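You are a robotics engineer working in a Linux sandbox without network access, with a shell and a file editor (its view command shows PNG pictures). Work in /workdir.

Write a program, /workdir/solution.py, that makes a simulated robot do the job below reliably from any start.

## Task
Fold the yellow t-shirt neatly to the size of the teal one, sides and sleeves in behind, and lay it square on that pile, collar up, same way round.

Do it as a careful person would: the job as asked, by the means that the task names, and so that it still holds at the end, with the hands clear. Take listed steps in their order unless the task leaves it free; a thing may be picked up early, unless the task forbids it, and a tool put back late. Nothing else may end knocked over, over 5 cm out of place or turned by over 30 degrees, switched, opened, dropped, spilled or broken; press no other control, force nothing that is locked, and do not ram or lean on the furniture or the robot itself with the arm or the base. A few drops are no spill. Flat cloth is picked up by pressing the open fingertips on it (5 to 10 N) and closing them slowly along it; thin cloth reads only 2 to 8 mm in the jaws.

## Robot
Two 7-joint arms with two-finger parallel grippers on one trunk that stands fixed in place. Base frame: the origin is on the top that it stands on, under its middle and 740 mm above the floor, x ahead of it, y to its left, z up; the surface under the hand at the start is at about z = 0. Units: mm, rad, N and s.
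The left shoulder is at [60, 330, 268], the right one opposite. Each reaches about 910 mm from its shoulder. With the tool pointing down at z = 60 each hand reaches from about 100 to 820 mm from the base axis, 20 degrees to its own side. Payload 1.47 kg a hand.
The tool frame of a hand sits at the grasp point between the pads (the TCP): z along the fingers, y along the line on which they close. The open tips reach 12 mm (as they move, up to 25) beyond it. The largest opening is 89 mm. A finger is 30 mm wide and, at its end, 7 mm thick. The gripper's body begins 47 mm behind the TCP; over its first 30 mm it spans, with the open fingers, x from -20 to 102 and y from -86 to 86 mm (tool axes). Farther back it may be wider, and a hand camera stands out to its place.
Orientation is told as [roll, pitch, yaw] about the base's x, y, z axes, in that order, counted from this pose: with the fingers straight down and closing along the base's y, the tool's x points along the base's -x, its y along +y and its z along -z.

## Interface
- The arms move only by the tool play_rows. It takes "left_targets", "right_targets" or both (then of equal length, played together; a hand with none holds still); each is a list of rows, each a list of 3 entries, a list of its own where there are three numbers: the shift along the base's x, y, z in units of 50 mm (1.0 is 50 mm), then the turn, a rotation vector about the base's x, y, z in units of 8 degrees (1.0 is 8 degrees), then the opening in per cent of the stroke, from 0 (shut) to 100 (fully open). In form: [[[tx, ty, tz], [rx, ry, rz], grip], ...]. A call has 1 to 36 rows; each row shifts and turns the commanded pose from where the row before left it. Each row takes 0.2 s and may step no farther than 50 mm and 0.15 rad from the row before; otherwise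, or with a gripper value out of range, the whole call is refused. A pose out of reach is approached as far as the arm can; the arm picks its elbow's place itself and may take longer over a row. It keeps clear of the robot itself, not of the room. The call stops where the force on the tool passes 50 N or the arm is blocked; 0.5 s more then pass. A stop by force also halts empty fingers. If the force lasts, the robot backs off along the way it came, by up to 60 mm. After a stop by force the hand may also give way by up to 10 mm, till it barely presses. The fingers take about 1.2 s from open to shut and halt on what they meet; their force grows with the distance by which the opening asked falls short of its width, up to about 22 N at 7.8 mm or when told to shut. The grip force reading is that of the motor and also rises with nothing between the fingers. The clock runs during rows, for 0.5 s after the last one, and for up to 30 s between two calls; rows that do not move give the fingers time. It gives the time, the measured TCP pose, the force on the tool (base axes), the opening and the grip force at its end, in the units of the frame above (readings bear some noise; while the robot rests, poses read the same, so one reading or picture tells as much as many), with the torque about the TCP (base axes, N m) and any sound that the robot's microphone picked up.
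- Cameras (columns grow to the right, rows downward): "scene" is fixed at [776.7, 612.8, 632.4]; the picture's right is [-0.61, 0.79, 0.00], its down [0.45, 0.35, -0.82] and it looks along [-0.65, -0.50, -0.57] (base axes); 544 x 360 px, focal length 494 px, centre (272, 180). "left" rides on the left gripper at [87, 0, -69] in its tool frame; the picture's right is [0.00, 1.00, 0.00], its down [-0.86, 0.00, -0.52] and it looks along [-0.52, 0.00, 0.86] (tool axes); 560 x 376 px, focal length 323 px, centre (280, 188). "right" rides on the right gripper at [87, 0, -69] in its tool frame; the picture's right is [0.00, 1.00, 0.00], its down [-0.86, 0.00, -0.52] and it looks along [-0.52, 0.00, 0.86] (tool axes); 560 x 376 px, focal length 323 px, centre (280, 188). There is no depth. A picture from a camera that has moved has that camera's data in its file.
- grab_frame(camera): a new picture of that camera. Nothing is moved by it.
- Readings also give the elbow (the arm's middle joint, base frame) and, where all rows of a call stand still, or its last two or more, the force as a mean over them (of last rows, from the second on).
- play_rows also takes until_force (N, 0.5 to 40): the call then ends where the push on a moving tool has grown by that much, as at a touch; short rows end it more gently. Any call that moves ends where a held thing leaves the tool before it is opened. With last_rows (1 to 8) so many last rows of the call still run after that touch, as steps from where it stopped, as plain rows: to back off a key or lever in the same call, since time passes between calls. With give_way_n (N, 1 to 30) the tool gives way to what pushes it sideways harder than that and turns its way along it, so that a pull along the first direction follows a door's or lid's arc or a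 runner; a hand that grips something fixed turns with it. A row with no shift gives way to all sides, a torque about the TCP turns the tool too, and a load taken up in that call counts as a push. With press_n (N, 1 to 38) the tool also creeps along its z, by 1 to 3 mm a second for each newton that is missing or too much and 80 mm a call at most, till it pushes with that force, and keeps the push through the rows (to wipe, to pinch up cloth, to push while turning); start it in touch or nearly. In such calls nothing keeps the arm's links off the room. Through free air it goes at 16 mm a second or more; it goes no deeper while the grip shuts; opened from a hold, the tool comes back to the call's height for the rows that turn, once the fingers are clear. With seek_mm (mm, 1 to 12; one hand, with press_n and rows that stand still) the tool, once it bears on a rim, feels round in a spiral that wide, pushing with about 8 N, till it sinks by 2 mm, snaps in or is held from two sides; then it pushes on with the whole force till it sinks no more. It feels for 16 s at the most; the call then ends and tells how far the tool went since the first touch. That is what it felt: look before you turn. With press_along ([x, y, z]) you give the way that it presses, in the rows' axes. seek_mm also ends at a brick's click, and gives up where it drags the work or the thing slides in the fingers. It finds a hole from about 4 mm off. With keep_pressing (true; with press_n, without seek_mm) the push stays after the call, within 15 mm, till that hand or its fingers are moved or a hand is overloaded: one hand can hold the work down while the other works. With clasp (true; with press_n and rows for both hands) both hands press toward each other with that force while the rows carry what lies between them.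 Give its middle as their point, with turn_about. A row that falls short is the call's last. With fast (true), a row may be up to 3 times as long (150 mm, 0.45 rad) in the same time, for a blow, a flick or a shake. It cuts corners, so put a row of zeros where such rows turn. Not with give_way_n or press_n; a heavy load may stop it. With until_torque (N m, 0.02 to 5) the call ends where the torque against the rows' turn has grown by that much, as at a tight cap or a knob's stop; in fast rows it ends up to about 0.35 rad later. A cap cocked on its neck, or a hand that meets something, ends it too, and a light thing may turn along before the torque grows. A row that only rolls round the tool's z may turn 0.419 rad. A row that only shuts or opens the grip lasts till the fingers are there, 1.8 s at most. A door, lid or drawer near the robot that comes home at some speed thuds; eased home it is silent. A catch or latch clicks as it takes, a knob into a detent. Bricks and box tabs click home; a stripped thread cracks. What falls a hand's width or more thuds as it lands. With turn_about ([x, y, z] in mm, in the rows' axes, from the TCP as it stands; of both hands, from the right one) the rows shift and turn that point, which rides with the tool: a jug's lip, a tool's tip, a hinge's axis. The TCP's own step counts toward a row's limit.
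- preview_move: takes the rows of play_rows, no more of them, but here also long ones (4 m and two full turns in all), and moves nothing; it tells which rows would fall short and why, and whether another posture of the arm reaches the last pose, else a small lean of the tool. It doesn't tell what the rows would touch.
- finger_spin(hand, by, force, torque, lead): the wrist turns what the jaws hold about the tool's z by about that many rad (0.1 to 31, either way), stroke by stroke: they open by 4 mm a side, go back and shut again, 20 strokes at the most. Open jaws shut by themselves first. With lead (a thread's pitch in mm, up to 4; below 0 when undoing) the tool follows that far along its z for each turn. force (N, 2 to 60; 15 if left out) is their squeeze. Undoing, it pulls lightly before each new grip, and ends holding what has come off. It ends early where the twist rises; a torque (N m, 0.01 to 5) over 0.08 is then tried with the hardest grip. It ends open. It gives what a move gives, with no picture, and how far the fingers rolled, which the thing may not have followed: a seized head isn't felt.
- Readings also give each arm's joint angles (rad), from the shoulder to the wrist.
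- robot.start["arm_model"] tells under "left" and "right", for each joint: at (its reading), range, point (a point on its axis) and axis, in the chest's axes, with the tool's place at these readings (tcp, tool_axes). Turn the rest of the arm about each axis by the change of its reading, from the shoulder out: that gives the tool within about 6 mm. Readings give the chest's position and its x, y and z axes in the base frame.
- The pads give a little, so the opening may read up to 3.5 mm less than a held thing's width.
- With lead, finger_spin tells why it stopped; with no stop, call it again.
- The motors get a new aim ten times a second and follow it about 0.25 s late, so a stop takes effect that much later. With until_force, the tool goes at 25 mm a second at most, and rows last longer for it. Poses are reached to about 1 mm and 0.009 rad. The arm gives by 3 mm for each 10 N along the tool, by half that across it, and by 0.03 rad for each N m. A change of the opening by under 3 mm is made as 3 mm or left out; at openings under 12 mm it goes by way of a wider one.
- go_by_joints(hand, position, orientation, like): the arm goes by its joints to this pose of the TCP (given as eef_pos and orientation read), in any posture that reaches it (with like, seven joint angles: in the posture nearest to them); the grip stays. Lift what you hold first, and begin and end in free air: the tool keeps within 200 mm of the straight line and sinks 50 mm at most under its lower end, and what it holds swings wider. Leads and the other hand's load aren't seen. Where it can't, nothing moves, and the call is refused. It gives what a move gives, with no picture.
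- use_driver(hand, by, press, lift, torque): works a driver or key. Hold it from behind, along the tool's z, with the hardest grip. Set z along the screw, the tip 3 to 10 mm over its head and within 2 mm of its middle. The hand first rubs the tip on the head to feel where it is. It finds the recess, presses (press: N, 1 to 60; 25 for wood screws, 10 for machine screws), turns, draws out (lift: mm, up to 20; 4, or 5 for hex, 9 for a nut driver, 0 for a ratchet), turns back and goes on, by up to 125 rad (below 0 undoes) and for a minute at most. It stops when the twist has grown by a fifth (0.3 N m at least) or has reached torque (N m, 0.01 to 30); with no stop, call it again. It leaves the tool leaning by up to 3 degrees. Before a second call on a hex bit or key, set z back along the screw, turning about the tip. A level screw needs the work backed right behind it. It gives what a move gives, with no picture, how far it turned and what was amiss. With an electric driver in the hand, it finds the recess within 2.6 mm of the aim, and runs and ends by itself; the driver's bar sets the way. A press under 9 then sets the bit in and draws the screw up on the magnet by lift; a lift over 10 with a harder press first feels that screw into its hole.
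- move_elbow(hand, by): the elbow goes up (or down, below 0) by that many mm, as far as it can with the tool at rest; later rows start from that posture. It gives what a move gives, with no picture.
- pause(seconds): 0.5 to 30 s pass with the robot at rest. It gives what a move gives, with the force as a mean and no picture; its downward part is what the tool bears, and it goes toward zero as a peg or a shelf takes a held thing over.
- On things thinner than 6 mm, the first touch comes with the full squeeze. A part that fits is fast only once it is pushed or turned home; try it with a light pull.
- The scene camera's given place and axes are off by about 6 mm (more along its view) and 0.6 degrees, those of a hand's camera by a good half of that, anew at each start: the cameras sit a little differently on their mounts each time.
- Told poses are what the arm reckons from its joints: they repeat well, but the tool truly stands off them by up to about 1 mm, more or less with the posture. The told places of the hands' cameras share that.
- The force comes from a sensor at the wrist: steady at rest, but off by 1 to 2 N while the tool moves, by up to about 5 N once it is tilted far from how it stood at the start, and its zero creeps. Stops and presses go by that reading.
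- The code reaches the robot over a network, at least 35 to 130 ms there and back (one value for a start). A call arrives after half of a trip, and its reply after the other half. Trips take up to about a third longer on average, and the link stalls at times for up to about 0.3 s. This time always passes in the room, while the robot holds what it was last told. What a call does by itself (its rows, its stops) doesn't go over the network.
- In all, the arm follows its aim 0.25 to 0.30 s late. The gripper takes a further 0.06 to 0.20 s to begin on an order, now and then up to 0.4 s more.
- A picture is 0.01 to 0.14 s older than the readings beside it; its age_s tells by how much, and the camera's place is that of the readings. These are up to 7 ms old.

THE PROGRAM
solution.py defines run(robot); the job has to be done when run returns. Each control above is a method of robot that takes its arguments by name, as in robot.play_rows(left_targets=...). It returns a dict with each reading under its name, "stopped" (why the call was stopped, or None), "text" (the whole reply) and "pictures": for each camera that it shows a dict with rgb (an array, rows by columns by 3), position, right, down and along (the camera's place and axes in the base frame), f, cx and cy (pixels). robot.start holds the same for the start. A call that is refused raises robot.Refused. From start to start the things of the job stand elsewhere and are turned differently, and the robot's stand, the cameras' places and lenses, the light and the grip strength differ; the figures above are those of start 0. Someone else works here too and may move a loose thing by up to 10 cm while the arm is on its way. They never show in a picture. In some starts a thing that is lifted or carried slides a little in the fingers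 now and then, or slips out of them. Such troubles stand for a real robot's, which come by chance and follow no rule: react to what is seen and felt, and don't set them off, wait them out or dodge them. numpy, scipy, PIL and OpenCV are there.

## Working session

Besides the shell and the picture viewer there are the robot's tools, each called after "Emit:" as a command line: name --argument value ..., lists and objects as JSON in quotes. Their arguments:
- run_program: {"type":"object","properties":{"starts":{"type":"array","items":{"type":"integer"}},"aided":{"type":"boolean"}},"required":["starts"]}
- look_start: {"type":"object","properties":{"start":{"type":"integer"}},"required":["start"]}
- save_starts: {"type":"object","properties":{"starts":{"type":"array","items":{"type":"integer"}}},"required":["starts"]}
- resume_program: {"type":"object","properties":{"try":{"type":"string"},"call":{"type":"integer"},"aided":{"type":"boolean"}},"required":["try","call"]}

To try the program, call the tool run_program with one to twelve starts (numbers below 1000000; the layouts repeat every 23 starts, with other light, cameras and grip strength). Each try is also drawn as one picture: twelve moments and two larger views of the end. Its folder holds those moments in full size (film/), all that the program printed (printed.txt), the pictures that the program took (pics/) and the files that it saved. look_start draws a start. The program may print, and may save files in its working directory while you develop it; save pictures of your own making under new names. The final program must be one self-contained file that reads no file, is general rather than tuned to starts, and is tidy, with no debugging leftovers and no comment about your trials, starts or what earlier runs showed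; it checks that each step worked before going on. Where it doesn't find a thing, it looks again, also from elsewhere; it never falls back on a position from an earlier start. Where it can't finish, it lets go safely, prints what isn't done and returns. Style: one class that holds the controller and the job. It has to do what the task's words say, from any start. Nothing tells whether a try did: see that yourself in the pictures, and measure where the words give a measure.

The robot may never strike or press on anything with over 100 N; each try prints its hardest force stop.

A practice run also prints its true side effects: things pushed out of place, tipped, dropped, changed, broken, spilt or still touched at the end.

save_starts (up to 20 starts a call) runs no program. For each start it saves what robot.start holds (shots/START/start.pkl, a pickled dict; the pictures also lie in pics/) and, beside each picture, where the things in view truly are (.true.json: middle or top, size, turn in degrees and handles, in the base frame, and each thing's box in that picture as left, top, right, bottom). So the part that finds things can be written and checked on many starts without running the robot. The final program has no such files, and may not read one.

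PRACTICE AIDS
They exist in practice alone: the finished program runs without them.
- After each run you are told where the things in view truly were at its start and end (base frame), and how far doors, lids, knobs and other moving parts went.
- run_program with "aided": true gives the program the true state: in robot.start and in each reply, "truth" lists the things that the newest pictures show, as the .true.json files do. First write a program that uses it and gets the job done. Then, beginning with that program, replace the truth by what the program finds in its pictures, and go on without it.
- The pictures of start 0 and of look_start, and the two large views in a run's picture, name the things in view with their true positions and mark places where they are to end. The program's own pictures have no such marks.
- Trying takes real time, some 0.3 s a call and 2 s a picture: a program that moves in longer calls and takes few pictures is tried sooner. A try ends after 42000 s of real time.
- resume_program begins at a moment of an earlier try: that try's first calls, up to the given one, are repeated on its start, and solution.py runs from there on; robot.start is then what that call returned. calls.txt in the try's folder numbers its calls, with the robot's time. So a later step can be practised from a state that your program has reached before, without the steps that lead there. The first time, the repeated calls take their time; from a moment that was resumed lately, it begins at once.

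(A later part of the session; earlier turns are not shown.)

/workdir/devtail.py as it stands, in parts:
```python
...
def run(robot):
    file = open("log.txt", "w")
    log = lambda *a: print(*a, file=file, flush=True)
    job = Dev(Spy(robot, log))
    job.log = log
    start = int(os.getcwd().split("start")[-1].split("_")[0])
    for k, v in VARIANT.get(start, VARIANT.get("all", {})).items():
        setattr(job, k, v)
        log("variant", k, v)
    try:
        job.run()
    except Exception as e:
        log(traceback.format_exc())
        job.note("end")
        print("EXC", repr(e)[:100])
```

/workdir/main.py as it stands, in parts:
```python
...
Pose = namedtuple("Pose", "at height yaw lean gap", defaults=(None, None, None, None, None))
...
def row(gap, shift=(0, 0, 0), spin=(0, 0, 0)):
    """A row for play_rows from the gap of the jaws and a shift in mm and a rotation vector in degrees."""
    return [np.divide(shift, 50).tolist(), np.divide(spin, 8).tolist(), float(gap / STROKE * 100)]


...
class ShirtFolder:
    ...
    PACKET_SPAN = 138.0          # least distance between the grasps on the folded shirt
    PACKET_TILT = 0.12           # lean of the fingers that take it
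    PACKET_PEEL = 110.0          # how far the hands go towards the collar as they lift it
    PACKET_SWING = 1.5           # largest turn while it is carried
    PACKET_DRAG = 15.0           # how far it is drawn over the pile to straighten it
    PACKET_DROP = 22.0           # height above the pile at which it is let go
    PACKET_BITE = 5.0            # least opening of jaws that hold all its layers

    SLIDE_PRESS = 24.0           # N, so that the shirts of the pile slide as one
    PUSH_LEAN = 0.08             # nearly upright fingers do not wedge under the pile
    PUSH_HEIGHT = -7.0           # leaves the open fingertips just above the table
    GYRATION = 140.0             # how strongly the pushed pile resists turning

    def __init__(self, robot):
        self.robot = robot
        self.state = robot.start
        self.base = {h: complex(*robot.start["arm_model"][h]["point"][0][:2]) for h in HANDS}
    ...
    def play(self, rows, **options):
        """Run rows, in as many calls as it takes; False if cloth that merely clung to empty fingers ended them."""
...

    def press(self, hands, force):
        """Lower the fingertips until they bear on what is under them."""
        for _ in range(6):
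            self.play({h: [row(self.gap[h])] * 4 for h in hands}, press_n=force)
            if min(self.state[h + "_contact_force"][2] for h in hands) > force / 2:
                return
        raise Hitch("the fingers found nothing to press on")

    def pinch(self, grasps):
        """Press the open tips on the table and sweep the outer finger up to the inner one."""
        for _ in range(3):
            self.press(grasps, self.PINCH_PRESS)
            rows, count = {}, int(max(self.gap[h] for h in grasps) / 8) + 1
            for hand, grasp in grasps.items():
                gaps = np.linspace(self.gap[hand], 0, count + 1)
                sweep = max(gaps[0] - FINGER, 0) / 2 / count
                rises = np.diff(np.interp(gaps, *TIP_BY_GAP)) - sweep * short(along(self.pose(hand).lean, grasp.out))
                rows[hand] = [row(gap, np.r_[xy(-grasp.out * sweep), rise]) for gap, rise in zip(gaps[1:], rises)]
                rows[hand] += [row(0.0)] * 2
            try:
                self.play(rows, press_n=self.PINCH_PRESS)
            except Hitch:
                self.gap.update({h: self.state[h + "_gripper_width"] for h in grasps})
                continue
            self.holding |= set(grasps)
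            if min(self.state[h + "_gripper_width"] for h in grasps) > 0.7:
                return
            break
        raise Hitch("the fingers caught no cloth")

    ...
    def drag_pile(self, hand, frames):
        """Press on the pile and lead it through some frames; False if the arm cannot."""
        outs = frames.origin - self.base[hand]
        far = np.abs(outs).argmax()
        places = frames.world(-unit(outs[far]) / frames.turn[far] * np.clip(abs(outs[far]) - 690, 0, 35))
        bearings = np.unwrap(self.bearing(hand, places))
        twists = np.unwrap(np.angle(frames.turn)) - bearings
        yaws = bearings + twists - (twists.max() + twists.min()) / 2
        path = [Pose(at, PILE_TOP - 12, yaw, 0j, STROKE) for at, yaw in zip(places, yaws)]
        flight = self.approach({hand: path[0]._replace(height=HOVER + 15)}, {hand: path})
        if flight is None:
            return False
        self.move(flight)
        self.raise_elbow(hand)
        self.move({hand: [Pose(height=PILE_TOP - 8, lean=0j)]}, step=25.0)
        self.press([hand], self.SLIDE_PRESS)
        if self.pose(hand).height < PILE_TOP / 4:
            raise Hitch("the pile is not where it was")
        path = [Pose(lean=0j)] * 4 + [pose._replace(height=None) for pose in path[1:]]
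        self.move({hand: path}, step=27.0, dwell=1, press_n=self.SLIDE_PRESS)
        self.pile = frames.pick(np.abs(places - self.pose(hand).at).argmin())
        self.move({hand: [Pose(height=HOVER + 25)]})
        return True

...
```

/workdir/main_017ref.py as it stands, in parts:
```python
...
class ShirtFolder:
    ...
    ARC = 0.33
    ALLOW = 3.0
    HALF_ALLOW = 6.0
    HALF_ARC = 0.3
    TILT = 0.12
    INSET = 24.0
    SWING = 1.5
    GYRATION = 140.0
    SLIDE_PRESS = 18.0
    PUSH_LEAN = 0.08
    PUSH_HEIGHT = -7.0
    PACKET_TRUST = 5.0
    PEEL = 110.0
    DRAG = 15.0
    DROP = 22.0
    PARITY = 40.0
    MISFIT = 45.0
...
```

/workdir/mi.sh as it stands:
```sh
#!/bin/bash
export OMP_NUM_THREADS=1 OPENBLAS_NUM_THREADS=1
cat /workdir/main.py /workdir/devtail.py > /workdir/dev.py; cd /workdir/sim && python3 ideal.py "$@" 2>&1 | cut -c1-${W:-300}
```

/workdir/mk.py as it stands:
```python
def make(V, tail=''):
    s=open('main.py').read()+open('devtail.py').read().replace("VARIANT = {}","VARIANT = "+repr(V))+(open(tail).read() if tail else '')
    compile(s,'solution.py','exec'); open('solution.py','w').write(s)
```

```bash
cd /workdir; for d in runs/021_*; do echo $d; grep "^DRAG\|Error" $d/log.txt | sed 's/DRAG //; s/True //; s/+0.j\]/]/' | cut -c1-130; done
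```

```text
runs/021_start27
30.0 right shift 80j world -89 moved (3+76j) slip (-0-1j) rel [-9.-0.j -2.] call 34
30.0 right shift (-0-80j) world 91 moved (3-76j) slip 1j rel [-9.+1.j -3.] call 44
30.0 right shift 80j world -90 moved (3+75j) slip (-0-0j) rel [-9.+1.j -2.] call 54
30.0 right shift (-0-80j) world 90 moved (-2-68j) slip (-2+1j) rel [-11.+2.j  -3.] call 64
30.0 right shift -80j world 89 moved (-3-69j) slip 0j rel [-11.+2.j  -3.] call 74
30.0 right shift (-0+80j) world -90 moved 75j slip 0j rel [-11.+2.j  -3.] call 84
30.0 the right hand fell short right shift 60 world 180 moved (62+3j) slip (1+0j) rel [-10.+2.j  -3.] call 96
30.0 right shift -60 world 0 moved (-59-4j) slip (-1-0j) rel [-11.+1.j  -2.] call 106
30.0 right shift -60 world -2 moved (-57-2j) slip 0j rel [-11.+1.j  -2.] call 115
30.0 the right hand fell short right shift 60 world 180 moved (62+3j) slip 0j rel [-11.+1.j  -2.] call 127
4.0 right shift 30j world -90 moved (-0+26j) slip 0j rel [-11.+1.j  -3.] call 137
4.0 right shift (-0-30j) world 88 moved -26j slip -1j rel [-11.+0.j  -3.] call 146
6.0 right shift 30 world 178 moved (30+1j) slip (-12-1j) rel [-23.-0.j  -1.] call 155
6.0 right shift -30 world -2 moved (-30-1j) slip (1+0j) rel [-22.-0.j  -1.] call 164
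runs/021_start347
24.0 right shift 80j world -158 moved (1+74j) slip 0j rel [-8.+1.j -2.] call 35
24.0 right shift (-0-80j) world 23 moved (2-78j) slip 0j rel [-8.+1.j -3.] call 44
24.0 left shift (-73+32j) world -90 moved (-73+28j) slip 0j rel [-8.+1.j -2.] call 54
24.0 left shift (73-32j) world 90 moved (65-28j) slip (-1+0j) rel [-9.+2.j -2.] call 64
24.0 left shift -80j world 24 moved (-5-72j) slip (1-1j) rel [-9.+0.j -2.] call 74
24.0 left shift (-0+80j) world -157 moved (-4+71j) slip 0j rel [-9.+0.j -3.] call 83
24.0 right shift (27+65j) world 180 moved (26+59j) slip (-1+1j) rel [-9.+2.j -2.] call 92
24.0 right shift (-27-65j) world 0 moved (-24-64j) slip 0j rel [-9.+2.j -3.] call 101
3.0 left shift -30j world 24 moved (-1-28j) slip 0j rel [-9.+2.j -3.] call 111
3.0 left shift (-0+30j) world -156 moved (1+26j) slip (-0-3j) rel [-9.-1.j -2.] call 121
5.0 left shift -30 world -66 moved (-25-1j) slip (3-1j) rel [-6.-2.j -3.] call 131
5.0 left shift 30 world 110 moved (22+1j) slip (-8+0j) rel [-14.-2.j  -3.] call 140
runs/021_start349
18.0 right shift 80j world -89 moved (-1+73j) slip 0j rel [-9.+1.j -3.] call 33
18.0 right shift (-0-80j) world 91 moved (-2-73j) slip (1-0j) rel [-8.+1.j -3.] call 42
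18.0 right shift 80j world -90 moved 71j slip 0j rel [-8.+1.j -3.] call 51
18.0 right shift (-0-80j) world 91 moved (-1-73j) slip 0j rel [-8.+1.j -3.] call 60
18.0 right shift -80j world 91 moved (-1-73j) slip 0j rel [-8.+1.j -3.] call 69
18.0 right shift (-0+80j) world -89 moved (-1+70j) slip (-1+0j) rel [-9.+1.j -3.] call 78
18.0 right shift 60 world -179 moved (55+1j) slip (1-1j) rel [-8.+0.j -3.] call 87
18.0 right shift -60 world 1 moved (-58-2j) slip (-1+1j) rel [-9.+1.j -3.] call 96
18.0 False right shift -60 world 1 moved (-0-0j) slip 0j rel [-9.+1.j -3.] call 100
18.0 right shift 60 world -179 moved (53+0j) slip (1+0j) rel [-8.+1.j -3.] call 109
4.0 right shift 30j world -88 moved (1+27j) slip (-0-0j) rel [-8.+1.j -2.] call 118
4.0 right shift (-0-30j) world 91 moved (-0-27j) slip 0j rel [-8.+1.j -2.] call 127
6.0 right shift 30 world -179 moved (29+0j) slip 0j rel [-8.+1.j -3.] call 136
6.0 right shift -30 world 1 moved (-29+1j) slip (-1+0j) rel [-9.+1.j -3.] call 145
runs/021_start352
24.0 left shift 80j world -72 moved (-3+75j) slip (-0-1j) rel [-5.+5.j -2.] call 35
24.0 left shift (-0-80j) world 108 moved (-1-73j) slip 1j rel [-4.+6.j -3.] call 44
24.0 left shift (26+76j) world -90 moved (19+71j) slip 0j rel [-4.+6.j -3.] call 54
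24.0 left shift (-26-76j) world 90 moved (-26-70j) slip (1-1j) rel [-4.+4.j -3.] call 63
24.0 left shift (-26-76j) world 90 moved (-26-72j) slip 1j rel [-3.+5.j -3.] call 72
24.0 left shift (26+76j) world -90 moved (24+72j) slip (-1+0j) rel [-4.+6.j -3.] call 81
24.0 left shift -80j world 111 moved (-1-74j) slip (1-0j) rel [-3.+6.j -3.] call 90
24.0 left shift (-0+80j) world -69 moved (-5+74j) slip (-0-1j) rel [-4.+5.j -3.] call 100
24.0 left shift (65-27j) world 180 moved (61-23j) slip (-1+0j) rel [-5.+5.j -2.] call 109
24.0 left shift (-65+27j) world -1 moved (-61+27j) slip (1-0j) rel [-4.+5.j -3.] call 118
3.0 left shift -30j world 112 moved (1-26j) slip (-1+0j) rel [-5.+5.j -3.] call 128
3.0 left shift (-0+30j) world -69 moved (-1+28j) slip (1-0j) rel [-4.+5.j -2.] call 138
5.0 left shift -30 world 22 moved (-28-1j) slip 1j rel [-3.+6.j -3.] call 148
5.0 left shift 30 world -158 moved (30+2j) slip (-1-1j) rel [-5.+5.j -2.] call 158
runs/021_start353
30.0 left shift 80j world -64 moved (-9+73j) slip 0j rel [-6.+4.j -3.] call 35
30.0 left shift (-0-80j) world 116 moved (4-80j) slip (-0-1j) rel [-6.+3.j -3.] call 44
30.0 left shift (36+71j) world -90 moved (26+65j) slip (-1-0j) rel [-8.+3.j -2.] call 53
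30.0 left shift (-36-71j) world 90 moved (-31-57j) slip 0j rel [-8.+3.j -3.] call 62
30.0 left shift (-37-71j) world 90 moved (-33-61j) slip 0j rel [-8.+3.j -3.] call 71
30.0 left shift (37+71j) world -90 moved (28+64j) slip 0j rel [-8.+3.j -3.] call 80
30.0 left shift -80j world 118 moved (3-80j) slip -1j rel [-7.+2.j -3.] call 89
30.0 left shift (-0+80j) world -61 moved (-7+74j) slip (-0+1j) rel [-8.+3.j -2.] call 98
30.0 left shift (61-34j) world -180 moved (64-34j) slip (-1-0j) rel [-9.+3.j -3.] call 107
30.0 left shift (-61+34j) world 1 moved (-61+38j) slip -1j rel [-8.+1.j -3.] call 116
3.0 left shift -30j world 120 moved (1-26j) slip 1j rel [-8.+2.j -3.] call 126
3.0 left shift (-0+30j) world -60 moved (-0+26j) slip 0j rel [-8.+2.j -3.] call 137
5.0 left shift -30 world 30 moved (-27+1j) slip 0j rel [-8.+2.j -2.] call 147
5.0 left shift 30 world -150 moved (28+1j) slip (-17-2j) rel [-25.+0.j  -2.] call 157
runs/021_start354
24.0 left shift 80j world -43 moved (-2+79j) slip (-0-2j) rel [-8.+0.j -2.] call 35
24.0 left shift (-0-80j) world 137 moved -72j slip (1+1j) rel [-8.+1.j -2.] call 45
24.0 left shift (58+55j) world -90 moved (51+54j) slip (-1+1j) rel [-8.+2.j -2.] call 56
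24.0 stopped in row 4 (left hand): the force on the tool passed its limit at 50 N (the readings are from after the stop); the comm
24.0 stopped in row 4 (left hand): the force on the tool passed its limit at 50 N (the readings are from after the stop); the comm
24.0 left shift (59+54j) world -90 moved (51+55j) slip 0j rel [-8.+1.j -3.] call 89
24.0 left shift -80j world 138 moved -72j slip 0j rel [-8.+1.j -3.] call 99
24.0 left shift (-0+80j) world -43 moved (-2+79j) slip 0j rel [-8.+1.j -3.] call 109
24.0 left shift (47-52j) world 180 moved (43-46j) slip 0j rel [-8.+1.j -3.] call 119
24.0 left shift (-47+52j) world -1 moved (-43+52j) slip (1-1j) rel [-7.+0.j -3.] call 129
3.0 left shift -30j world 138 moved (-2-25j) slip (2-2j) rel [-5.-2.j -2.] call 140
3.0 left shift (-0+30j) world -39 moved (-1+21j) slip 0j rel [-5.-2.j -2.] call 151
5.0 left shift -30 world 50 moved (-28-0j) slip 0j rel [-5.-2.j -2.] call 162
5.0 left shift 30 world -130 moved (27+1j) slip 0j rel [-5.-2.j -3.] call 172
runs/021_start356
18.0 left shift 80j world -4 moved (-5+73j) slip 0j rel [-12.+1.j  -2.] call 34
18.0 left shift (-0-80j) world 177 moved (1-73j) slip (1+0j) rel [-11.+1.j  -3.] call 43
18.0 left shift (80+4j) world -90 moved (75+4j) slip (-1-0j) rel [-12.+1.j  -2.] call 52
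18.0 left shift (-80-4j) world 89 moved (-75-1j) slip 0j rel [-12.+1.j  -3.] call 61
18.0 left shift (-80-5j) world 90 moved (-78-0j) slip 0j rel [-12.+1.j  -3.] call 70
18.0 left shift (80+5j) world -90 moved (72+4j) slip (-1-0j) rel [-13.+1.j  -2.] call 79
18.0 left shift -80j world 175 moved (1-73j) slip 0j rel [-13.+1.j  -2.] call 88
18.0 left shift (-0+80j) world -4 moved (-5+75j) slip 0j rel [-13.+1.j  -2.] call 97
18.0 left shift (6-70j) world 180 moved (5-60j) slip 0j rel [-13.+1.j  -3.] call 106
18.0 left shift (-6+70j) world 1 moved (-11+62j) slip (1+0j) rel [-12.+1.j  -2.] call 115
3.0 left shift -30j world 176 moved (-0-26j) slip 0j rel [-12.+1.j  -3.] call 125
3.0 left shift (-0+30j) world -4 moved 26j slip (-0+1j) rel [-12.+2.j  -2.] call 135
5.0 left shift -30 world 87 moved (-28+1j) slip -1j rel [-12.+1.j  -2.] call 145
5.0 left shift 30 world -93 moved (28-1j) slip (-0+1j) rel [-12.+2.j  -3.] call 155
runs/021_start358
24.0 left shift 80j world -63 moved (-3+75j) slip (-0+1j) rel [-7.+4.j -2.] call 33
24.0 left shift (-0-80j) world 117 moved (3-75j) slip (1-1j) rel [-6.+3.j -2.] call 43
24.0 left shift (35+72j) world -90 moved (27+63j) slip 0j rel [-6.+3.j -3.] call 52
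24.0 left shift (-35-72j) world 91 moved (-31-61j) slip (-1+0j) rel [-7.+4.j -3.] call 62
24.0 left shift (-36-72j) world 90 moved (-32-62j) slip 0j rel [-7.+4.j -3.] call 72
24.0 left shift (36+72j) world -90 moved (29+65j) slip (1-0j) rel [-6.+3.j -3.] call 82
24.0 left shift -80j world 116 moved (3-77j) slip 0j rel [-6.+3.j -3.] call 92
24.0 left shift (-0+80j) world -64 moved (-4+71j) slip (-0-1j) rel [-7.+2.j -3.] call 101
24.0 left shift (62-32j) world 180 moved (65-33j) slip (-0+1j) rel [-7.+4.j -2.] call 110
24.0 left shift (-62+32j) world 0 moved (-62+32j) slip -1j rel [-7.+2.j -2.] call 119
3.0 left shift -30j world 117 moved (2-26j) slip 1j rel [-6.+3.j -3.] call 128
3.0 left shift (-0+30j) world -62 moved 20j slip (-2-1j) rel [-8.+2.j -3.] call 137
5.0 left shift -30 world 27 moved (-29+0j) slip 0j rel [-8.+2.j -2.] call 146
5.0 left shift 30 world -152 moved (28+0j) slip (-24-1j) rel [-32.+1.j  -3.] call 155
runs/021_start4
30.0 right shift 80j world -89 moved (2+76j) slip (-0-0j) rel [-9.+1.j -2.] call 35
30.0 right shift (-0-80j) world 91 moved (3-75j) slip 0j rel [-9.+1.j -3.] call 45
30.0 right shift 80j world -90 moved (4+77j) slip 0j rel [-9.+1.j -2.] call 56
30.0 right shift (-0-80j) world 91 moved (-2-69j) slip (-1-0j) rel [-10.+1.j  -3.] call 66
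30.0 right shift -80j world 90 moved (-2-71j) slip (-0-0j) rel [-10.+1.j  -3.] call 76
30.0 right shift (-0+80j) world -90 moved (1+77j) slip (-1-0j) rel [-11.+1.j  -3.] call 86
30.0 the right hand fell short right shift 60 world 180 moved (62+4j) slip 0j rel [-11.+1.j  -3.] call 98
30.0 right shift -60 world 0 moved (-59-4j) slip (-0+1j) rel [-11.+1.j  -2.] call 108
30.0 right shift -60 world -1 moved (-57-3j) slip 0j rel [-11.+1.j  -2.] call 117
30.0 the right hand fell short right shift 60 world 178 moved (62+2j) slip 0j rel [-11.+1.j  -3.] call 129
4.0 right shift 30j world -92 moved (-0+24j) slip -5j rel [-11.-4.j  -2.] call 138
4.0 right shift (-0-30j) world 87 moved (-0-27j) slip -1j rel [-11.-5.j  -2.] call 148
6.0 right shift 30 world 177 moved (30+1j) slip (-1-0j) rel [-12.-5.j  -2.] call 158
6.0 right shift -30 world -2 moved (-29-1j) slip (1+0j) rel [-11.-5.j  -2.] call 168
runs/021_start50
24.0 right shift 80j world -89 moved (-3+67j) slip 0j rel [-9.+1.j -3.] call 35
24.0 right shift (-0-80j) world 91 moved (-2-69j) slip (1-0j) rel [-8.+1.j -3.] call 44
24.0 right shift 80j world -89 moved 71j slip (-1-0j) rel [-9.+1.j -2.] call 54
24.0 right shift (-0-80j) world 91 moved (-2-71j) slip 0j rel [-9.+1.j -3.] call 63
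24.0 right shift -80j world 90 moved (-4-70j) slip 0j rel [-9.+1.j -3.] call 72
24.0 right shift (-0+80j) world -90 moved (3+77j) slip 0j rel [-9.+1.j -2.] call 81
24.0 right shift 60 world -179 moved (63+2j) slip 0j rel [-9.+1.j -3.] call 90
24.0 right shift -60 world 1 moved (-60-4j) slip 0j rel [-9.+1.j -3.] call 99
24.0 right shift -60 world 0 moved (-57-1j) slip (-0-0j) rel [-9.+1.j -2.] call 108
24.0 right shift 60 world 180 moved (61+0j) slip 0j rel [-9.+1.j -3.] call 117
4.0 right shift 30j world -90 moved (-0+28j) slip 0j rel [-9.+1.j -3.] call 127
4.0 right shift (-0-30j) world 90 moved (-0-28j) slip 0j rel [-9.+1.j -3.] call 137
6.0 right shift 30 world -180 moved (29-0j) slip 0j rel [-9.+1.j -3.] call 146
6.0 right shift -30 world 0 moved (-28-1j) slip 0j rel [-9.+1.j -3.] call 156
runs/021_start73
14.0 right shift 80j world -89 moved (-2+74j) slip 0j rel [-9.+1.j -3.] call 34
14.0 right shift (-0-80j) world 91 moved (-0-76j) slip (-0-0j) rel [-9.+1.j -2.] call 43
14.0 right shift 80j world -89 moved (-2+73j) slip 0j rel [-9.+1.j -2.] call 53
14.0 right shift (-0-80j) world 91 moved (-0-73j) slip (-1+0j) rel [-10.+1.j  -3.] call 62
14.0 right shift -80j world 91 moved (-1-73j) slip (1+1j) rel [-9.+2.j -3.] call 71
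14.0 right shift (-0+80j) world -90 moved (-2+72j) slip -1j rel [-9.+1.j -3.] call 80
14.0 right shift 60 world -180 moved (55-0j) slip 0j rel [-9.+1.j -3.] call 89
14.0 right shift -60 world 0 moved (-59-0j) slip 0j rel [-9.+1.j -3.] call 98
14.0 False right shift -60 world 0 moved (-0-0j) slip 0j rel [-9.+1.j -3.] call 102
14.0 right shift 60 world -180 moved (58-0j) slip 0j rel [-9.+1.j -3.] call 111
4.0 right shift 30j world -89 moved (1+27j) slip (-1+0j) rel [-10.+1.j  -3.] call 121
4.0 right shift (-0-30j) world 90 moved (-0-26j) slip 0j rel [-10.+1.j  -3.] call 130
6.0 right shift 30 world -180 moved (29+1j) slip (-3+0j) rel [-13.+1.j  -2.] call 140
6.0 right shift -30 world 1 moved (-28-1j) slip (1+0j) rel [-12.+1.j  -2.] call 149
runs/021_start96
24.0 right shift 80j world -89 moved (-1+70j) slip (-1-1j) rel [-10.-0.j  -3.] call 34
24.0 right shift (-0-80j) world 90 moved (-3-69j) slip 1j rel [-10.+1.j  -3.] call 43
24.0 right shift 80j world -90 moved (-2+67j) slip (-0-0j) rel [-10.+1.j  -2.] call 52
24.0 right shift (-0-80j) world 90 moved -71j slip 0j rel [-10.+1.j  -3.] call 61
24.0 right shift -80j world 90 moved (-3-70j) slip (1+0j) rel [-9.+1.j -3.] call 70
24.0 right shift (-0+80j) world -90 moved (3+76j) slip 0j rel [-9.+1.j -3.] call 79
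24.0 right shift 60 world 180 moved (61+2j) slip 0j rel [-9.+1.j -3.] call 88
24.0 right shift -60 world 0 moved (-59-3j) slip (-1+0j) rel [-10.+1.j  -3.] call 97
24.0 False right shift -60 world 0 moved (-0-0j) slip 0j rel [-10.+1.j  -3.] call 101
24.0 right shift 60 world 180 moved (62+1j) slip (1+0j) rel [-9.+1.j -3.] call 110
4.0 right shift 30j world -89 moved (-0+26j) slip 0j rel [-9.+1.j -3.] call 119
4.0 right shift (-0-30j) world 90 moved (-0-26j) slip 0j rel [-9.+1.j -3.] call 128
```

```bash
cd /workdir; grep -n -B7 -A4 "STOP stopped in row 4" runs/021_start354/log.txt | cut -c1-330 | head -40; grep -B5 -A1 "hitch\|fell short" runs/021_start27/log.txt | head -14 | cut -c1-420; cat runs/021_start354/calls.txt | sed -n 60,66p | cut -c1-400
```

```text
39-  #53 [235|71.6] drag_pile n=1 L[484, 157, 123] F[0, 0, 0] w88.7/0
40-  #55 [241|73.7] top_shirt/top_shirt/fly n=7 L[433, 171, 352] F[0, 0, 0] w88.7/0 R[259, -567, 324] F[0, 0, 0] w88.7/0
41-  pile (483+160j) yaw 47 size (188+229j) true ([485.0, 159.0, 31.0], 46.0) white ([492.0, 164.0, 10.0], 44.0) found True
42-DRAG 24.0 True left shift (58+55j) world -90 moved (51+54j) slip (-1+1j) rel [-8.+2.j -2.+0.j] call 56
43-  #58 [247|76.0] one/drag_pile n=7 L[484, 160, 113] F[0, 0, 0] w88.7/0 R[259, -567, 324] F[0, 0, 0] w88.7/0
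44-  #59 [250|77.0] one/drag_pile/raise_elbow n=0 
45-  #60 [253|78.2] one/drag_pile n=3 L[484, 160, 59] F[0, 0, 0] w88.7/0
46:  #61 [258|79.5] one/drag_pile/press n=4 L[485, 160, 49] F[-2, 1, 5] w89.3/0 STOP stopped in row 4 (left hand): the force on the tool passed its limit at 50 N (the readings are from after the 
47-NOTE 1 hitch stopped in row 4 (left hand): the force on the tool passed its limit at 50 N (the readings are from after the stop); the commanded pose is now the measured one 
48-  truth {'centre': [307.0, -45.0, 26.0], 'corners': [[259.0, 81.0, 7.0], [229.0, -128.0, 8.0], [392.0, -126.0, 5.0], [398.0, -2.0, 31.0]], 'top_z': 73.0, 'own_corners': [[294.0, -31.0, 1.0], [300.0, -98.0, 1.0], [304.0, -140.0, 5.0], [280.0, 50.0, 1.0]], 'lies_open': 0.24, 'neck': [257.0, -148.0, 1.0]}
49-  #62 [273|82.2] one/let_go/let_go n=3 L[486, 159, 58] F[-6, 2, 21] w48.4/10 R[259, -567, 324] F[0, 0, 0] w44.7/0
50-  #63 [280|83.4] one/let_go/let_go n=3 L[486, 158, 58] F[-6, 2, 21] w48.4/11 R[259, -567, 324] F[0, 0, 0] w44.7/0
51-  #64 [285|84.3] let_go/let_go/park n=3 L[484, 160, 98] F[0, 0, 0] w44.4/0 STOP stopped in row 2 (left hand): the held thing left the tool; the commanded pose is now the measured one
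52-  #65 [288|85.3] park n=2 L[487, 159, 150] F[0, 0, 0] w44.4/0
53-  #67 [298|89.6] let_go/let_go/park n=14 L[260, 567, 323] F[0, 0, 0] w88.7/0
54-DRAG 24.0 stopped in row 4 (left hand): the force on the tool passed its limit at 50 N (the readings are from after the stop); the commanded pose is now the measured one left shift (-58-55j) world 90 moved (-0-0j) slip (-0-1j) rel [-8.+0.j -2.+0.j] call 67
55-  #69 [307|93.3] one/drag_pile n=15 L[483, 159, 113] F[0, 1, 0] w88.7/0 R[259, -567, 324] F[0, 1, 0] w88.7/0
56-  #70 [309|94.3] one/drag_pile/raise_elbow n=0 
57-  #71 [313|96.3] one/drag_pile n=3 L[483, 159, 59] F[0, 0, 0] w88.7/0
58:  #72 [319|97.5] one/drag_pile/press n=4 L[483, 159, 50] F[-1, 2, 4] w89.3/0 STOP stopped in row 4 (left hand): the force on the tool passed its limit at 50 N (the readings are from after the 
59-NOTE 2 hitch stopped in row 4 (left hand): the force on the tool passed its limit at 50 N (the readings are from after the stop); the commanded pose is now the measured one 
60-  truth {'centre': [307.0, -45.0, 26.0], 'corners': [[259.0, 81.0, 7.0], [229.0, -128.0, 8.0], [392.0, -126.0, 5.0], [398.0, -2.0, 31.0]], 'top_z': 73.0, 'own_corners': [[294.0, -31.0, 1.0], [300.0, -98.0, 1.0], [304.0, -140.0, 5.0], [280.0, 50.0, 1.0]], 'lies_open': 0.24, 'neck': [257.0, -148.0, 1.0]}
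61-  #73 [334|100.2] one/let_go/let_go n=3 L[484, 157, 58] F[-5, 0, 19] w48.1/8 R[259, -567, 324] F[0, 0, 0] w44.7/0
62-  #74 [340|101.5] one/let_go/let_go n=3 L[484, 157, 58] F[-5, 0, 19] w48.1/8 R[259, -567, 324] F[0, 0, 0] w44.7/0
  #86 [367|116.5] one/drag_pile n=7 L[259, 567, 324] F[0, 0, 0] w88.8/0 R[740, -212, 114] F[0, 0, 0] w88.8/0
  #87 [370|117.7] one/drag_pile n=3 R[741, -212, 59] F[0, 0, 0] w88.8/0
  #88 [375|119.0] one/drag_pile/press n=4 R[742, -211, 47] F[-9, -1, 17] w89.1/1
  #89 [385|121.4] one/drag_pile n=9 R[695, -211, 47] F[14, 0, 29] w89.1/0
  #90 [391|123.2] one/drag_pile n=2 R[679, -211, 93] F[0, 0, 0] w88.8/0
NOTE 1 hitch the right hand fell short 
  truth {'centre': [464.0, -140.0, 26.0], 'corners': [[372.0, -71.0, 8.0], [393.0, -233.0, 5.0], [517.0, -225.0, 31.0], [583.0, -77.0, 7.0]], 'top_z': 73.0, 'own_corners': [[476.0, -125.0, 1.0], [410.0, -138.0, 1.0], [369.0, -146.0, 5.0], [555.0, -102.0, 1.0]], 'lies_open': 0.24, 'neck': [355.0, -101.0, 1.0]}
  #91 [396|125.3] one/let_go/let_go n=3 L[259, 567, 324] F[0, 0, 0] w45.2/0 R[679, -211, 93] F[0, 0, 0] w44.9/0
  #92 [398|126.5] one/let_go/let_go n=3 L[259, 567, 324] F[0, 0, 0] w45.2/0 R[679, -211, 93] F[0, 0, 0] w44.9/0
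  #93 [400|127.6] let_go/let_go/park n=2 R[679, -212, 150] F[0, 0, 0] w44.9/0
  #95 [409|132.2] let_go/let_go/park n=16 R[261, -567, 324] F[0, 0, 0] w88.8/0
  #96 [413|134.2] joints right [-0.5, -0.6, -0.3, 2.3, -0.1, 1.4, 0.2] -> [-0.9, -0.6, 0.0, 2.3, -0.0, 1.4, -0.0] None
DRAG 30.0 the right hand fell short right shift 60 world 180 moved (62+3j) slip (1+0j) rel [-10.+2.j  -3.+0.j] call 96
  #98 [422|138.0] one/drag_pile n=16 L[259, 567, 324] F[0, 0, 0] w88.8/0 R[680, -217, 114] F[0, 0, 0] w88.8/0
60 78.2 s play_rows
61 79.5 s play_rows
62 82.2 s play_rows
63 83.4 s play_rows
64 84.3 s play_rows
65 85.3 s play_rows
66 85.4 s preview_move
```

```bash
cd /workdir && cat > /tmp/e21.py <<'EOF'
s=open('main.py').read()
def rep(a,b):
    global s
    assert s.count(a)==1,(s.count(a),a)
    s=s.replace(a,b)
rep("SLIDE_PRESS = 24.0 ","SLIDE_PRESS = 18.0 ")
rep("        self.press([hand], self.SLIDE_PRESS)\n","        self.press([hand])\n")
rep("self.press(grasps, self.PINCH_PRESS)","self.press(grasps)")
rep("def press(self, hands, force):","def press(self, hands):")
rep("""            self.play({h: [row(self.gap[h])] * 4 for h in hands}, press_n=force)
            if min(self.state[h + "_contact_force"][2] for h in hands) > force / 2:""","""            self.play({h: [row(self.gap[h])] * 4 for h in hands}, press_n=self.PINCH_PRESS)
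            if min(self.state[h + "_contact_force"][2] for h in hands) > self.PINCH_PRESS / 2:""")
rep("[Pose(lean=0j)] * 4 +","[Pose(lean=0j)] * 6 +")
open('main.py','w').write(s)
s=open('devtail.py').read()
rep("""    start = int(os.getcwd().split("start")[-1].split("_")[0])
""","""    digits = os.getcwd().split("start")[-1].split("_")[0]
    start = int(digits) if digits.isdigit() else None
""")
open('devtail.py','w').write(s)
EOF
python3 /tmp/e21.py
W=170 ./mi.sh "[4,7,22,9]" ""; awk 'length>120' main.py; python3 - <<'EOF'
import os; os.chdir('/workdir')
import mk
def Q(f): return [(60,f),(80j,f),([-80j],f)]
mk.make({k:{'CAP':450,'PLAN':Q(18.0)} for k in (27,349,354,358,353,50)},'t021.py')
EOF
```

```text
4 L4 OK   t=426 act=0 prev=64 wall=23 {'off': [14, -11], 'edges': [-10.0, 8.0, 5.0, 5.0], 'neck': [15, 18], 'top': 58, 'red': 1797, 'fill': 0.89, 'ops': 'dLLLfffxS'} | Th
7 L7 OK   t=453 act=0 prev=69 wall=23 {'off': [5, 0], 'edges': [1.0, 6.0, -2.0, 2.0], 'neck': [14, 10], 'top': 58, 'red': 1798, 'fill': 0.9, 'ops': 'dLLLfffxS'} | The yel
22 L22 OK   t=542 act=0 prev=111 wall=28 {'off': [6, 0], 'edges': [-1.0, 4.0, 16.0, 10.0], 'neck': [3, 27], 'top': 58, 'red': 1799, 'fill': 0.93, 'ops': 'ddLLLLfffxS'} | 
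9 L9 OK   t=505 act=0 prev=75 wall=27 {'off': [16, -1], 'edges': [-8.0, 5.0, -13.0, -8.0], 'neck': [-6, -3], 'top': 58, 'red': 1797, 'fill': 0.89, 'ops': 'ddLLLLfffxS'} |
```

Emit:
run_program --starts '[27,349,354,358,353,50]' --aided true

```text
start 27: the program ran to its end; ended at 109 s after 83 calls; force stops 0; side effects: none; picture: runs/022_start27/film.png
truly, at the start (base frame, mm): yellow t-shirt middle [464.0, -140.0, 26.0], its own corners (two of the hem, then the upper outer ends) [[476.0, -125.0, 1.0], [410.0, -138.0, 1.0], [369.0, -146.0, 5.0], [555.0, -102.0, 1.0]], the middle of its top edge [355.0, -101.0, 1.0], 24% lying open; folded teal t-shirt middle [743.0, -192.0, 31.0], turned 1.0 degrees; folded white t-shirt middle [752.0, -193.0, 10.0], turned -2.0 degrees
truly, at the end (base frame, mm): yellow t-shirt middle [464.0, -140.0, 26.0], its own corners (two of the hem, then the upper outer ends) [[476.0, -125.0, 1.0], [410.0, -138.0, 1.0], [369.0, -146.0, 5.0], [555.0, -102.0, 1.0]], the middle of its top edge [355.0, -101.0, 1.0], 24% lying open; folded teal t-shirt middle [755.0, -187.0, 31.0], turned 0.0 degrees; folded white t-shirt middle [764.0, -188.0, 10.0], turned -3.0 degrees

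start 349: the program ran to its end; ended at 115 s after 84 calls; force stops 0; side effects: none; picture: runs/022_start349/film.png
truly, at the start (base frame, mm): yellow t-shirt middle [464.0, -140.0, 26.0], its own corners (two of the hem, then the upper outer ends) [[476.0, -125.0, 1.0], [410.0, -138.0, 1.0], [369.0, -146.0, 5.0], [555.0, -102.0, 1.0]], the middle of its top edge [355.0, -101.0, 1.0], 24% lying open
truly, at the end (base frame, mm): yellow t-shirt middle [464.0, -140.0, 26.0], its own corners (two of the hem, then the upper outer ends) [[476.0, -125.0, 1.0], [410.0, -138.0, 1.0], [369.0, -146.0, 5.0], [555.0, -102.0, 1.0]], the middle of its top edge [355.0, -101.0, 1.0], 24% lying open; folded teal t-shirt middle [755.0, -190.0, 31.0], turned -1.0 degrees; folded white t-shirt middle [765.0, -192.0, 10.0], turned -3.0 degrees

start 354: the program ran to its end; ended at 116 s after 89 calls; force stops 0; side effects: none; picture: runs/022_start354/film.png
truly, at the start (base frame, mm): yellow t-shirt middle [307.0, -45.0, 26.0], its own corners (two of the hem, then the upper outer ends) [[294.0, -31.0, 1.0], [300.0, -98.0, 1.0], [304.0, -140.0, 5.0], [280.0, 50.0, 1.0]], the middle of its top edge [257.0, -148.0, 1.0], 24% lying open; folded teal t-shirt middle [475.0, 235.0, 31.0], turned 47.0 degrees; folded white t-shirt middle [482.0, 240.0, 10.0], turned 44.0 degrees
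truly, at the end (base frame, mm): yellow t-shirt middle [307.0, -45.0, 26.0], its own corners (two of the hem, then the upper outer ends) [[294.0, -31.0, 1.0], [300.0, -98.0, 1.0], [304.0, -140.0, 5.0], [280.0, 50.0, 1.0]], the middle of its top edge [257.0, -148.0, 1.0], 24% lying open; folded teal t-shirt middle [484.0, 236.0, 31.0], turned 48.0 degrees; folded white t-shirt middle [489.0, 241.0, 10.0], turned 45.0 degrees

start 358: the program ran to its end; ended at 105 s after 78 calls; force stops 0; side effects: tee pile was pushed out of place; picture: runs/022_start358/film.png
truly, at the start (base frame, mm): yellow t-shirt middle [498.0, 171.0, 26.0], its own corners (two of the hem, then the upper outer ends) [[488.0, 187.0, 1.0], [481.0, 120.0, 1.0], [477.0, 78.0, 5.0], [488.0, 269.0, 1.0]], the middle of its top edge [430.0, 78.0, 1.0], 24% lying open
truly, at the end (base frame, mm): yellow t-shirt middle [498.0, 171.0, 26.0], its own corners (two of the hem, then the upper outer ends) [[488.0, 187.0, 1.0], [481.0, 120.0, 1.0], [477.0, 78.0, 5.0], [488.0, 269.0, 1.0]], the middle of its top edge [430.0, 78.0, 1.0], 24% lying open; folded teal t-shirt middle [757.0, 395.0, 31.0], turned 26.0 degrees; folded white t-shirt middle [765.0, 396.0, 10.0], turned 23.0 degrees

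start 353: the program ran to its end; ended at 120 s after 86 calls; force stops 0; side effects: none; picture: runs/022_start353/film.png
truly, at the start (base frame, mm): yellow t-shirt middle [318.0, -33.0, 26.0], its own corners (two of the hem, then the upper outer ends) [[312.0, -15.0, 1.0], [289.0, -78.0, 1.0], [276.0, -118.0, 5.0], [332.0, 65.0, 1.0]], the middle of its top edge [230.0, -107.0, 1.0], 24% lying open; folded teal t-shirt middle [569.0, 172.0, 31.0], turned 24.0 degrees; folded white t-shirt middle [576.0, 171.0, 10.0], turned 22.0 degrees
truly, at the end (base frame, mm): yellow t-shirt middle [318.0, -33.0, 26.0], its own corners (two of the hem, then the upper outer ends) [[312.0, -15.0, 1.0], [289.0, -78.0, 1.0], [276.0, -118.0, 5.0], [332.0, 65.0, 1.0]], the middle of its top edge [230.0, -107.0, 1.0], 24% lying open; folded teal t-shirt middle [586.0, 166.0, 31.0], turned 26.0 degrees; folded white t-shirt middle [593.0, 166.0, 10.0], turned 23.0 degrees

start 50: the program ran to its end; ended at 115 s after 85 calls; force stops 0; side effects: none; picture: runs/022_start50/film.png
truly, at the start (base frame, mm): yellow t-shirt middle [464.0, -140.0, 26.0], its own corners (two of the hem, then the upper outer ends) [[476.0, -125.0, 1.0], [410.0, -138.0, 1.0], [369.0, -146.0, 5.0], [555.0, -102.0, 1.0]], the middle of its top edge [355.0, -101.0, 1.0], 24% lying open; folded teal t-shirt middle [743.0, -192.0, 31.0], turned 1.0 degrees; folded white t-shirt middle [752.0, -193.0, 10.0], turned -2.0 degrees
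truly, at the end (base frame, mm): yellow t-shirt middle [464.0, -140.0, 26.0], its own corners (two of the hem, then the upper outer ends) [[476.0, -125.0, 1.0], [410.0, -138.0, 1.0], [369.0, -146.0, 5.0], [555.0, -102.0, 1.0]], the middle of its top edge [355.0, -101.0, 1.0], 24% lying open; folded teal t-shirt middle [752.0, -192.0, 31.0], turned 0.0 degrees; folded white t-shirt middle [761.0, -193.0, 10.0], turned -2.0 degrees
```

```bash
cd /workdir; for d in runs/022_*; do echo $d; grep "^DRAG\|Error" $d/log.txt | sed 's/DRAG //; s/True //; s/+0.j\]/]/' | cut -c1-100; done; grep "drag_pile" runs/022_start354/log.txt | head -14 | cut -c1-110
```

```text
runs/022_start27
18.0 right shift 60 world -179 moved (55+0j) slip 0j rel [-9.+1.j -3.] call 34
18.0 right shift -60 world 0 moved (-59+0j) slip (1-0j) rel [-8.+1.j -3.] call 43
18.0 right shift 80j world -89 moved (-1+70j) slip (-1+0j) rel [-9.+1.j -3.] call 53
18.0 right shift (-0-80j) world 91 moved (-2-72j) slip (-0-0j) rel [-9.+1.j -2.] call 63
18.0 right shift (1+80j) world -90 moved (-2+70j) slip (-1+0j) rel [-10.+1.j  -3.] call 73
18.0 right shift (-1-80j) world 89 moved (-3-73j) slip (1+0j) rel [-9.+1.j -3.] call 83
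runs/022_start349
18.0 right shift 60 world -179 moved (53-1j) slip (1-0j) rel [-8.+1.j -3.] call 34
18.0 right shift -60 world 1 moved (-59+0j) slip (-0-1j) rel [-8.+0.j -3.] call 44
18.0 right shift 80j world -89 moved 71j slip (-1+1j) rel [-9.+1.j -3.] call 54
18.0 right shift (-0-80j) world 91 moved (-3-71j) slip (-0-0j) rel [-9.+1.j -2.] call 64
18.0 right shift 80j world -90 moved (-0+72j) slip 0j rel [-9.+1.j -3.] call 74
18.0 right shift (-0-80j) world 90 moved (-3-73j) slip (-1+1j) rel [-10.+2.j  -2.] call 84
runs/022_start353
18.0 left shift 60 world -155 moved (51+2j) slip (-0-1j) rel [-6.+3.j -3.] call 36
18.0 left shift -60 world 26 moved (-56+3j) slip 0j rel [-6.+3.j -3.] call 46
18.0 left shift 80j world -64 moved (-4+76j) slip (-0+1j) rel [-7.+4.j -3.] call 56
18.0 left shift (-0-80j) world 116 moved (-0-72j) slip -1j rel [-6.+3.j -3.] call 66
18.0 left shift (35+72j) world -90 moved (29+68j) slip (-1+0j) rel [-7.+3.j -3.] call 76
18.0 left shift (-35-72j) world 90 moved (-32-64j) slip (1-0j) rel [-6.+3.j -3.] call 86
runs/022_start354
18.0 left shift 60 world -133 moved (55+3j) slip (-0-0j) rel [-8.+2.j -3.] call 36
18.0 left shift -60 world 46 moved (-57+1j) slip (1-1j) rel [-8.+1.j -3.] call 46
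18.0 left shift 80j world -43 moved (-3+77j) slip 0j rel [-8.+1.j -3.] call 56
18.0 left shift (-0-80j) world 138 moved (-1-77j) slip (-1-1j) rel [-8.+0.j -3.] call 67
18.0 left shift (60+53j) world -90 moved (53+52j) slip (1-1j) rel [-8.-0.j -3.] call 78
18.0 left shift (-60-53j) world 92 moved (-54-50j) slip (1+1j) rel [-7.+0.j -3.] call 89
runs/022_start358
18.0 left shift 60 world -152 moved (51-0j) slip (-1+0j) rel [-8.+3.j -2.] call 34
18.0 left shift -60 world 27 moved (-58+3j) slip 1j rel [-7.+4.j -3.] call 44
18.0 False left shift 80j world -63 moved (-0-0j) slip 0j rel [-7.+4.j -3.] call 48
18.0 left shift (-0-80j) world 117 moved (-1-71j) slip 0j rel [-7.+4.j -3.] call 58
18.0 left shift (36+71j) world -90 moved (31+66j) slip 0j rel [-7.+4.j -3.] call 68
18.0 left shift (-36-71j) world 90 moved (-33-64j) slip (-0-1j) rel [-8.+3.j -3.] call 78
runs/022_start50
18.0 right shift 60 world -177 moved (55+3j) slip (-0-1j) rel [-9.+0.j -3.] call 35
18.0 right shift -60 world 2 moved (-60-2j) slip 1j rel [-9.+1.j -3.] call 45
18.0 right shift 80j world -89 moved (-1+73j) slip 0j rel [-9.+1.j -3.] call 55
18.0 right shift (-0-80j) world 92 moved (-1-71j) slip (-0-0j) rel [-9.+1.j -2.] call 65
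18.0 right shift (2+80j) world -90 moved (-0+69j) slip 0j rel [-9.+1.j -2.] call 75
18.0 right shift (-2-80j) world 90 moved (-2-72j) slip 0j rel [-9.+1.j -2.] call 85
  #27 [98|39.2] one/drag_pile n=7 L[473, 236, 115] F[0, 0, 0] w88.7/0 R[259, -567, 324] F[0, 0, 0] w88.7/0
  #28 [100|40.1] one/drag_pile/raise_elbow n=0 
  #29 [103|41.4] one/drag_pile n=3 L[473, 236, 58] F[0, 0, 0] w88.7/0
  #30 [108|42.8] one/drag_pile/press n=4 L[473, 236, 51] F[0, -1, 3] w88.7/1
  #31 [115|44.2] one/drag_pile/press n=4 L[473, 236, 49] F[-2, 2, 6] w89.3/0
  #32 [131|47.0] one/drag_pile n=11 L[440, 192, 47] F[5, 5, 18] w89.6/1
  #33 [140|48.9] one/drag_pile n=2 L[432, 191, 114] F[0, 0, 0] w88.7/0
  #38 [153|54.2] one/drag_pile n=7 L[438, 193, 114] F[0, 0, 0] w88.7/0 R[260, -568, 324] F[0, 0, 0] w88.7/0
  #39 [154|55.1] one/drag_pile/raise_elbow n=0 
  #40 [157|56.3] one/drag_pile n=3 L[438, 193, 58] F[0, 0, 0] w88.7/0
  #41 [163|57.7] one/drag_pile/press n=4 L[438, 193, 50] F[-2, 1, 4] w88.7/0
  #42 [177|60.5] one/drag_pile n=11 L[480, 232, 47] F[-4, -5, 16] w89.6/1
  #43 [182|61.6] one/drag_pile n=2 L[479, 236, 117] F[0, 0, 0] w88.7/0
  #48 [194|66.0] one/drag_pile n=7 L[478, 231, 112] F[0, 0, 0] w88.7/0 R[258, -567, 324] F[0, 0, 0] w88.7/0
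```

```bash
cd /workdir && cp main.py main_023.py && python3 -c "import mk; mk.make({'all':{'CAP':19000}})" && tail -n 5 solution.py
```

```text
        job.run()
    except Exception as e:
        log(traceback.format_exc())
        job.note("end")
        print("EXC", repr(e)[:100])
```

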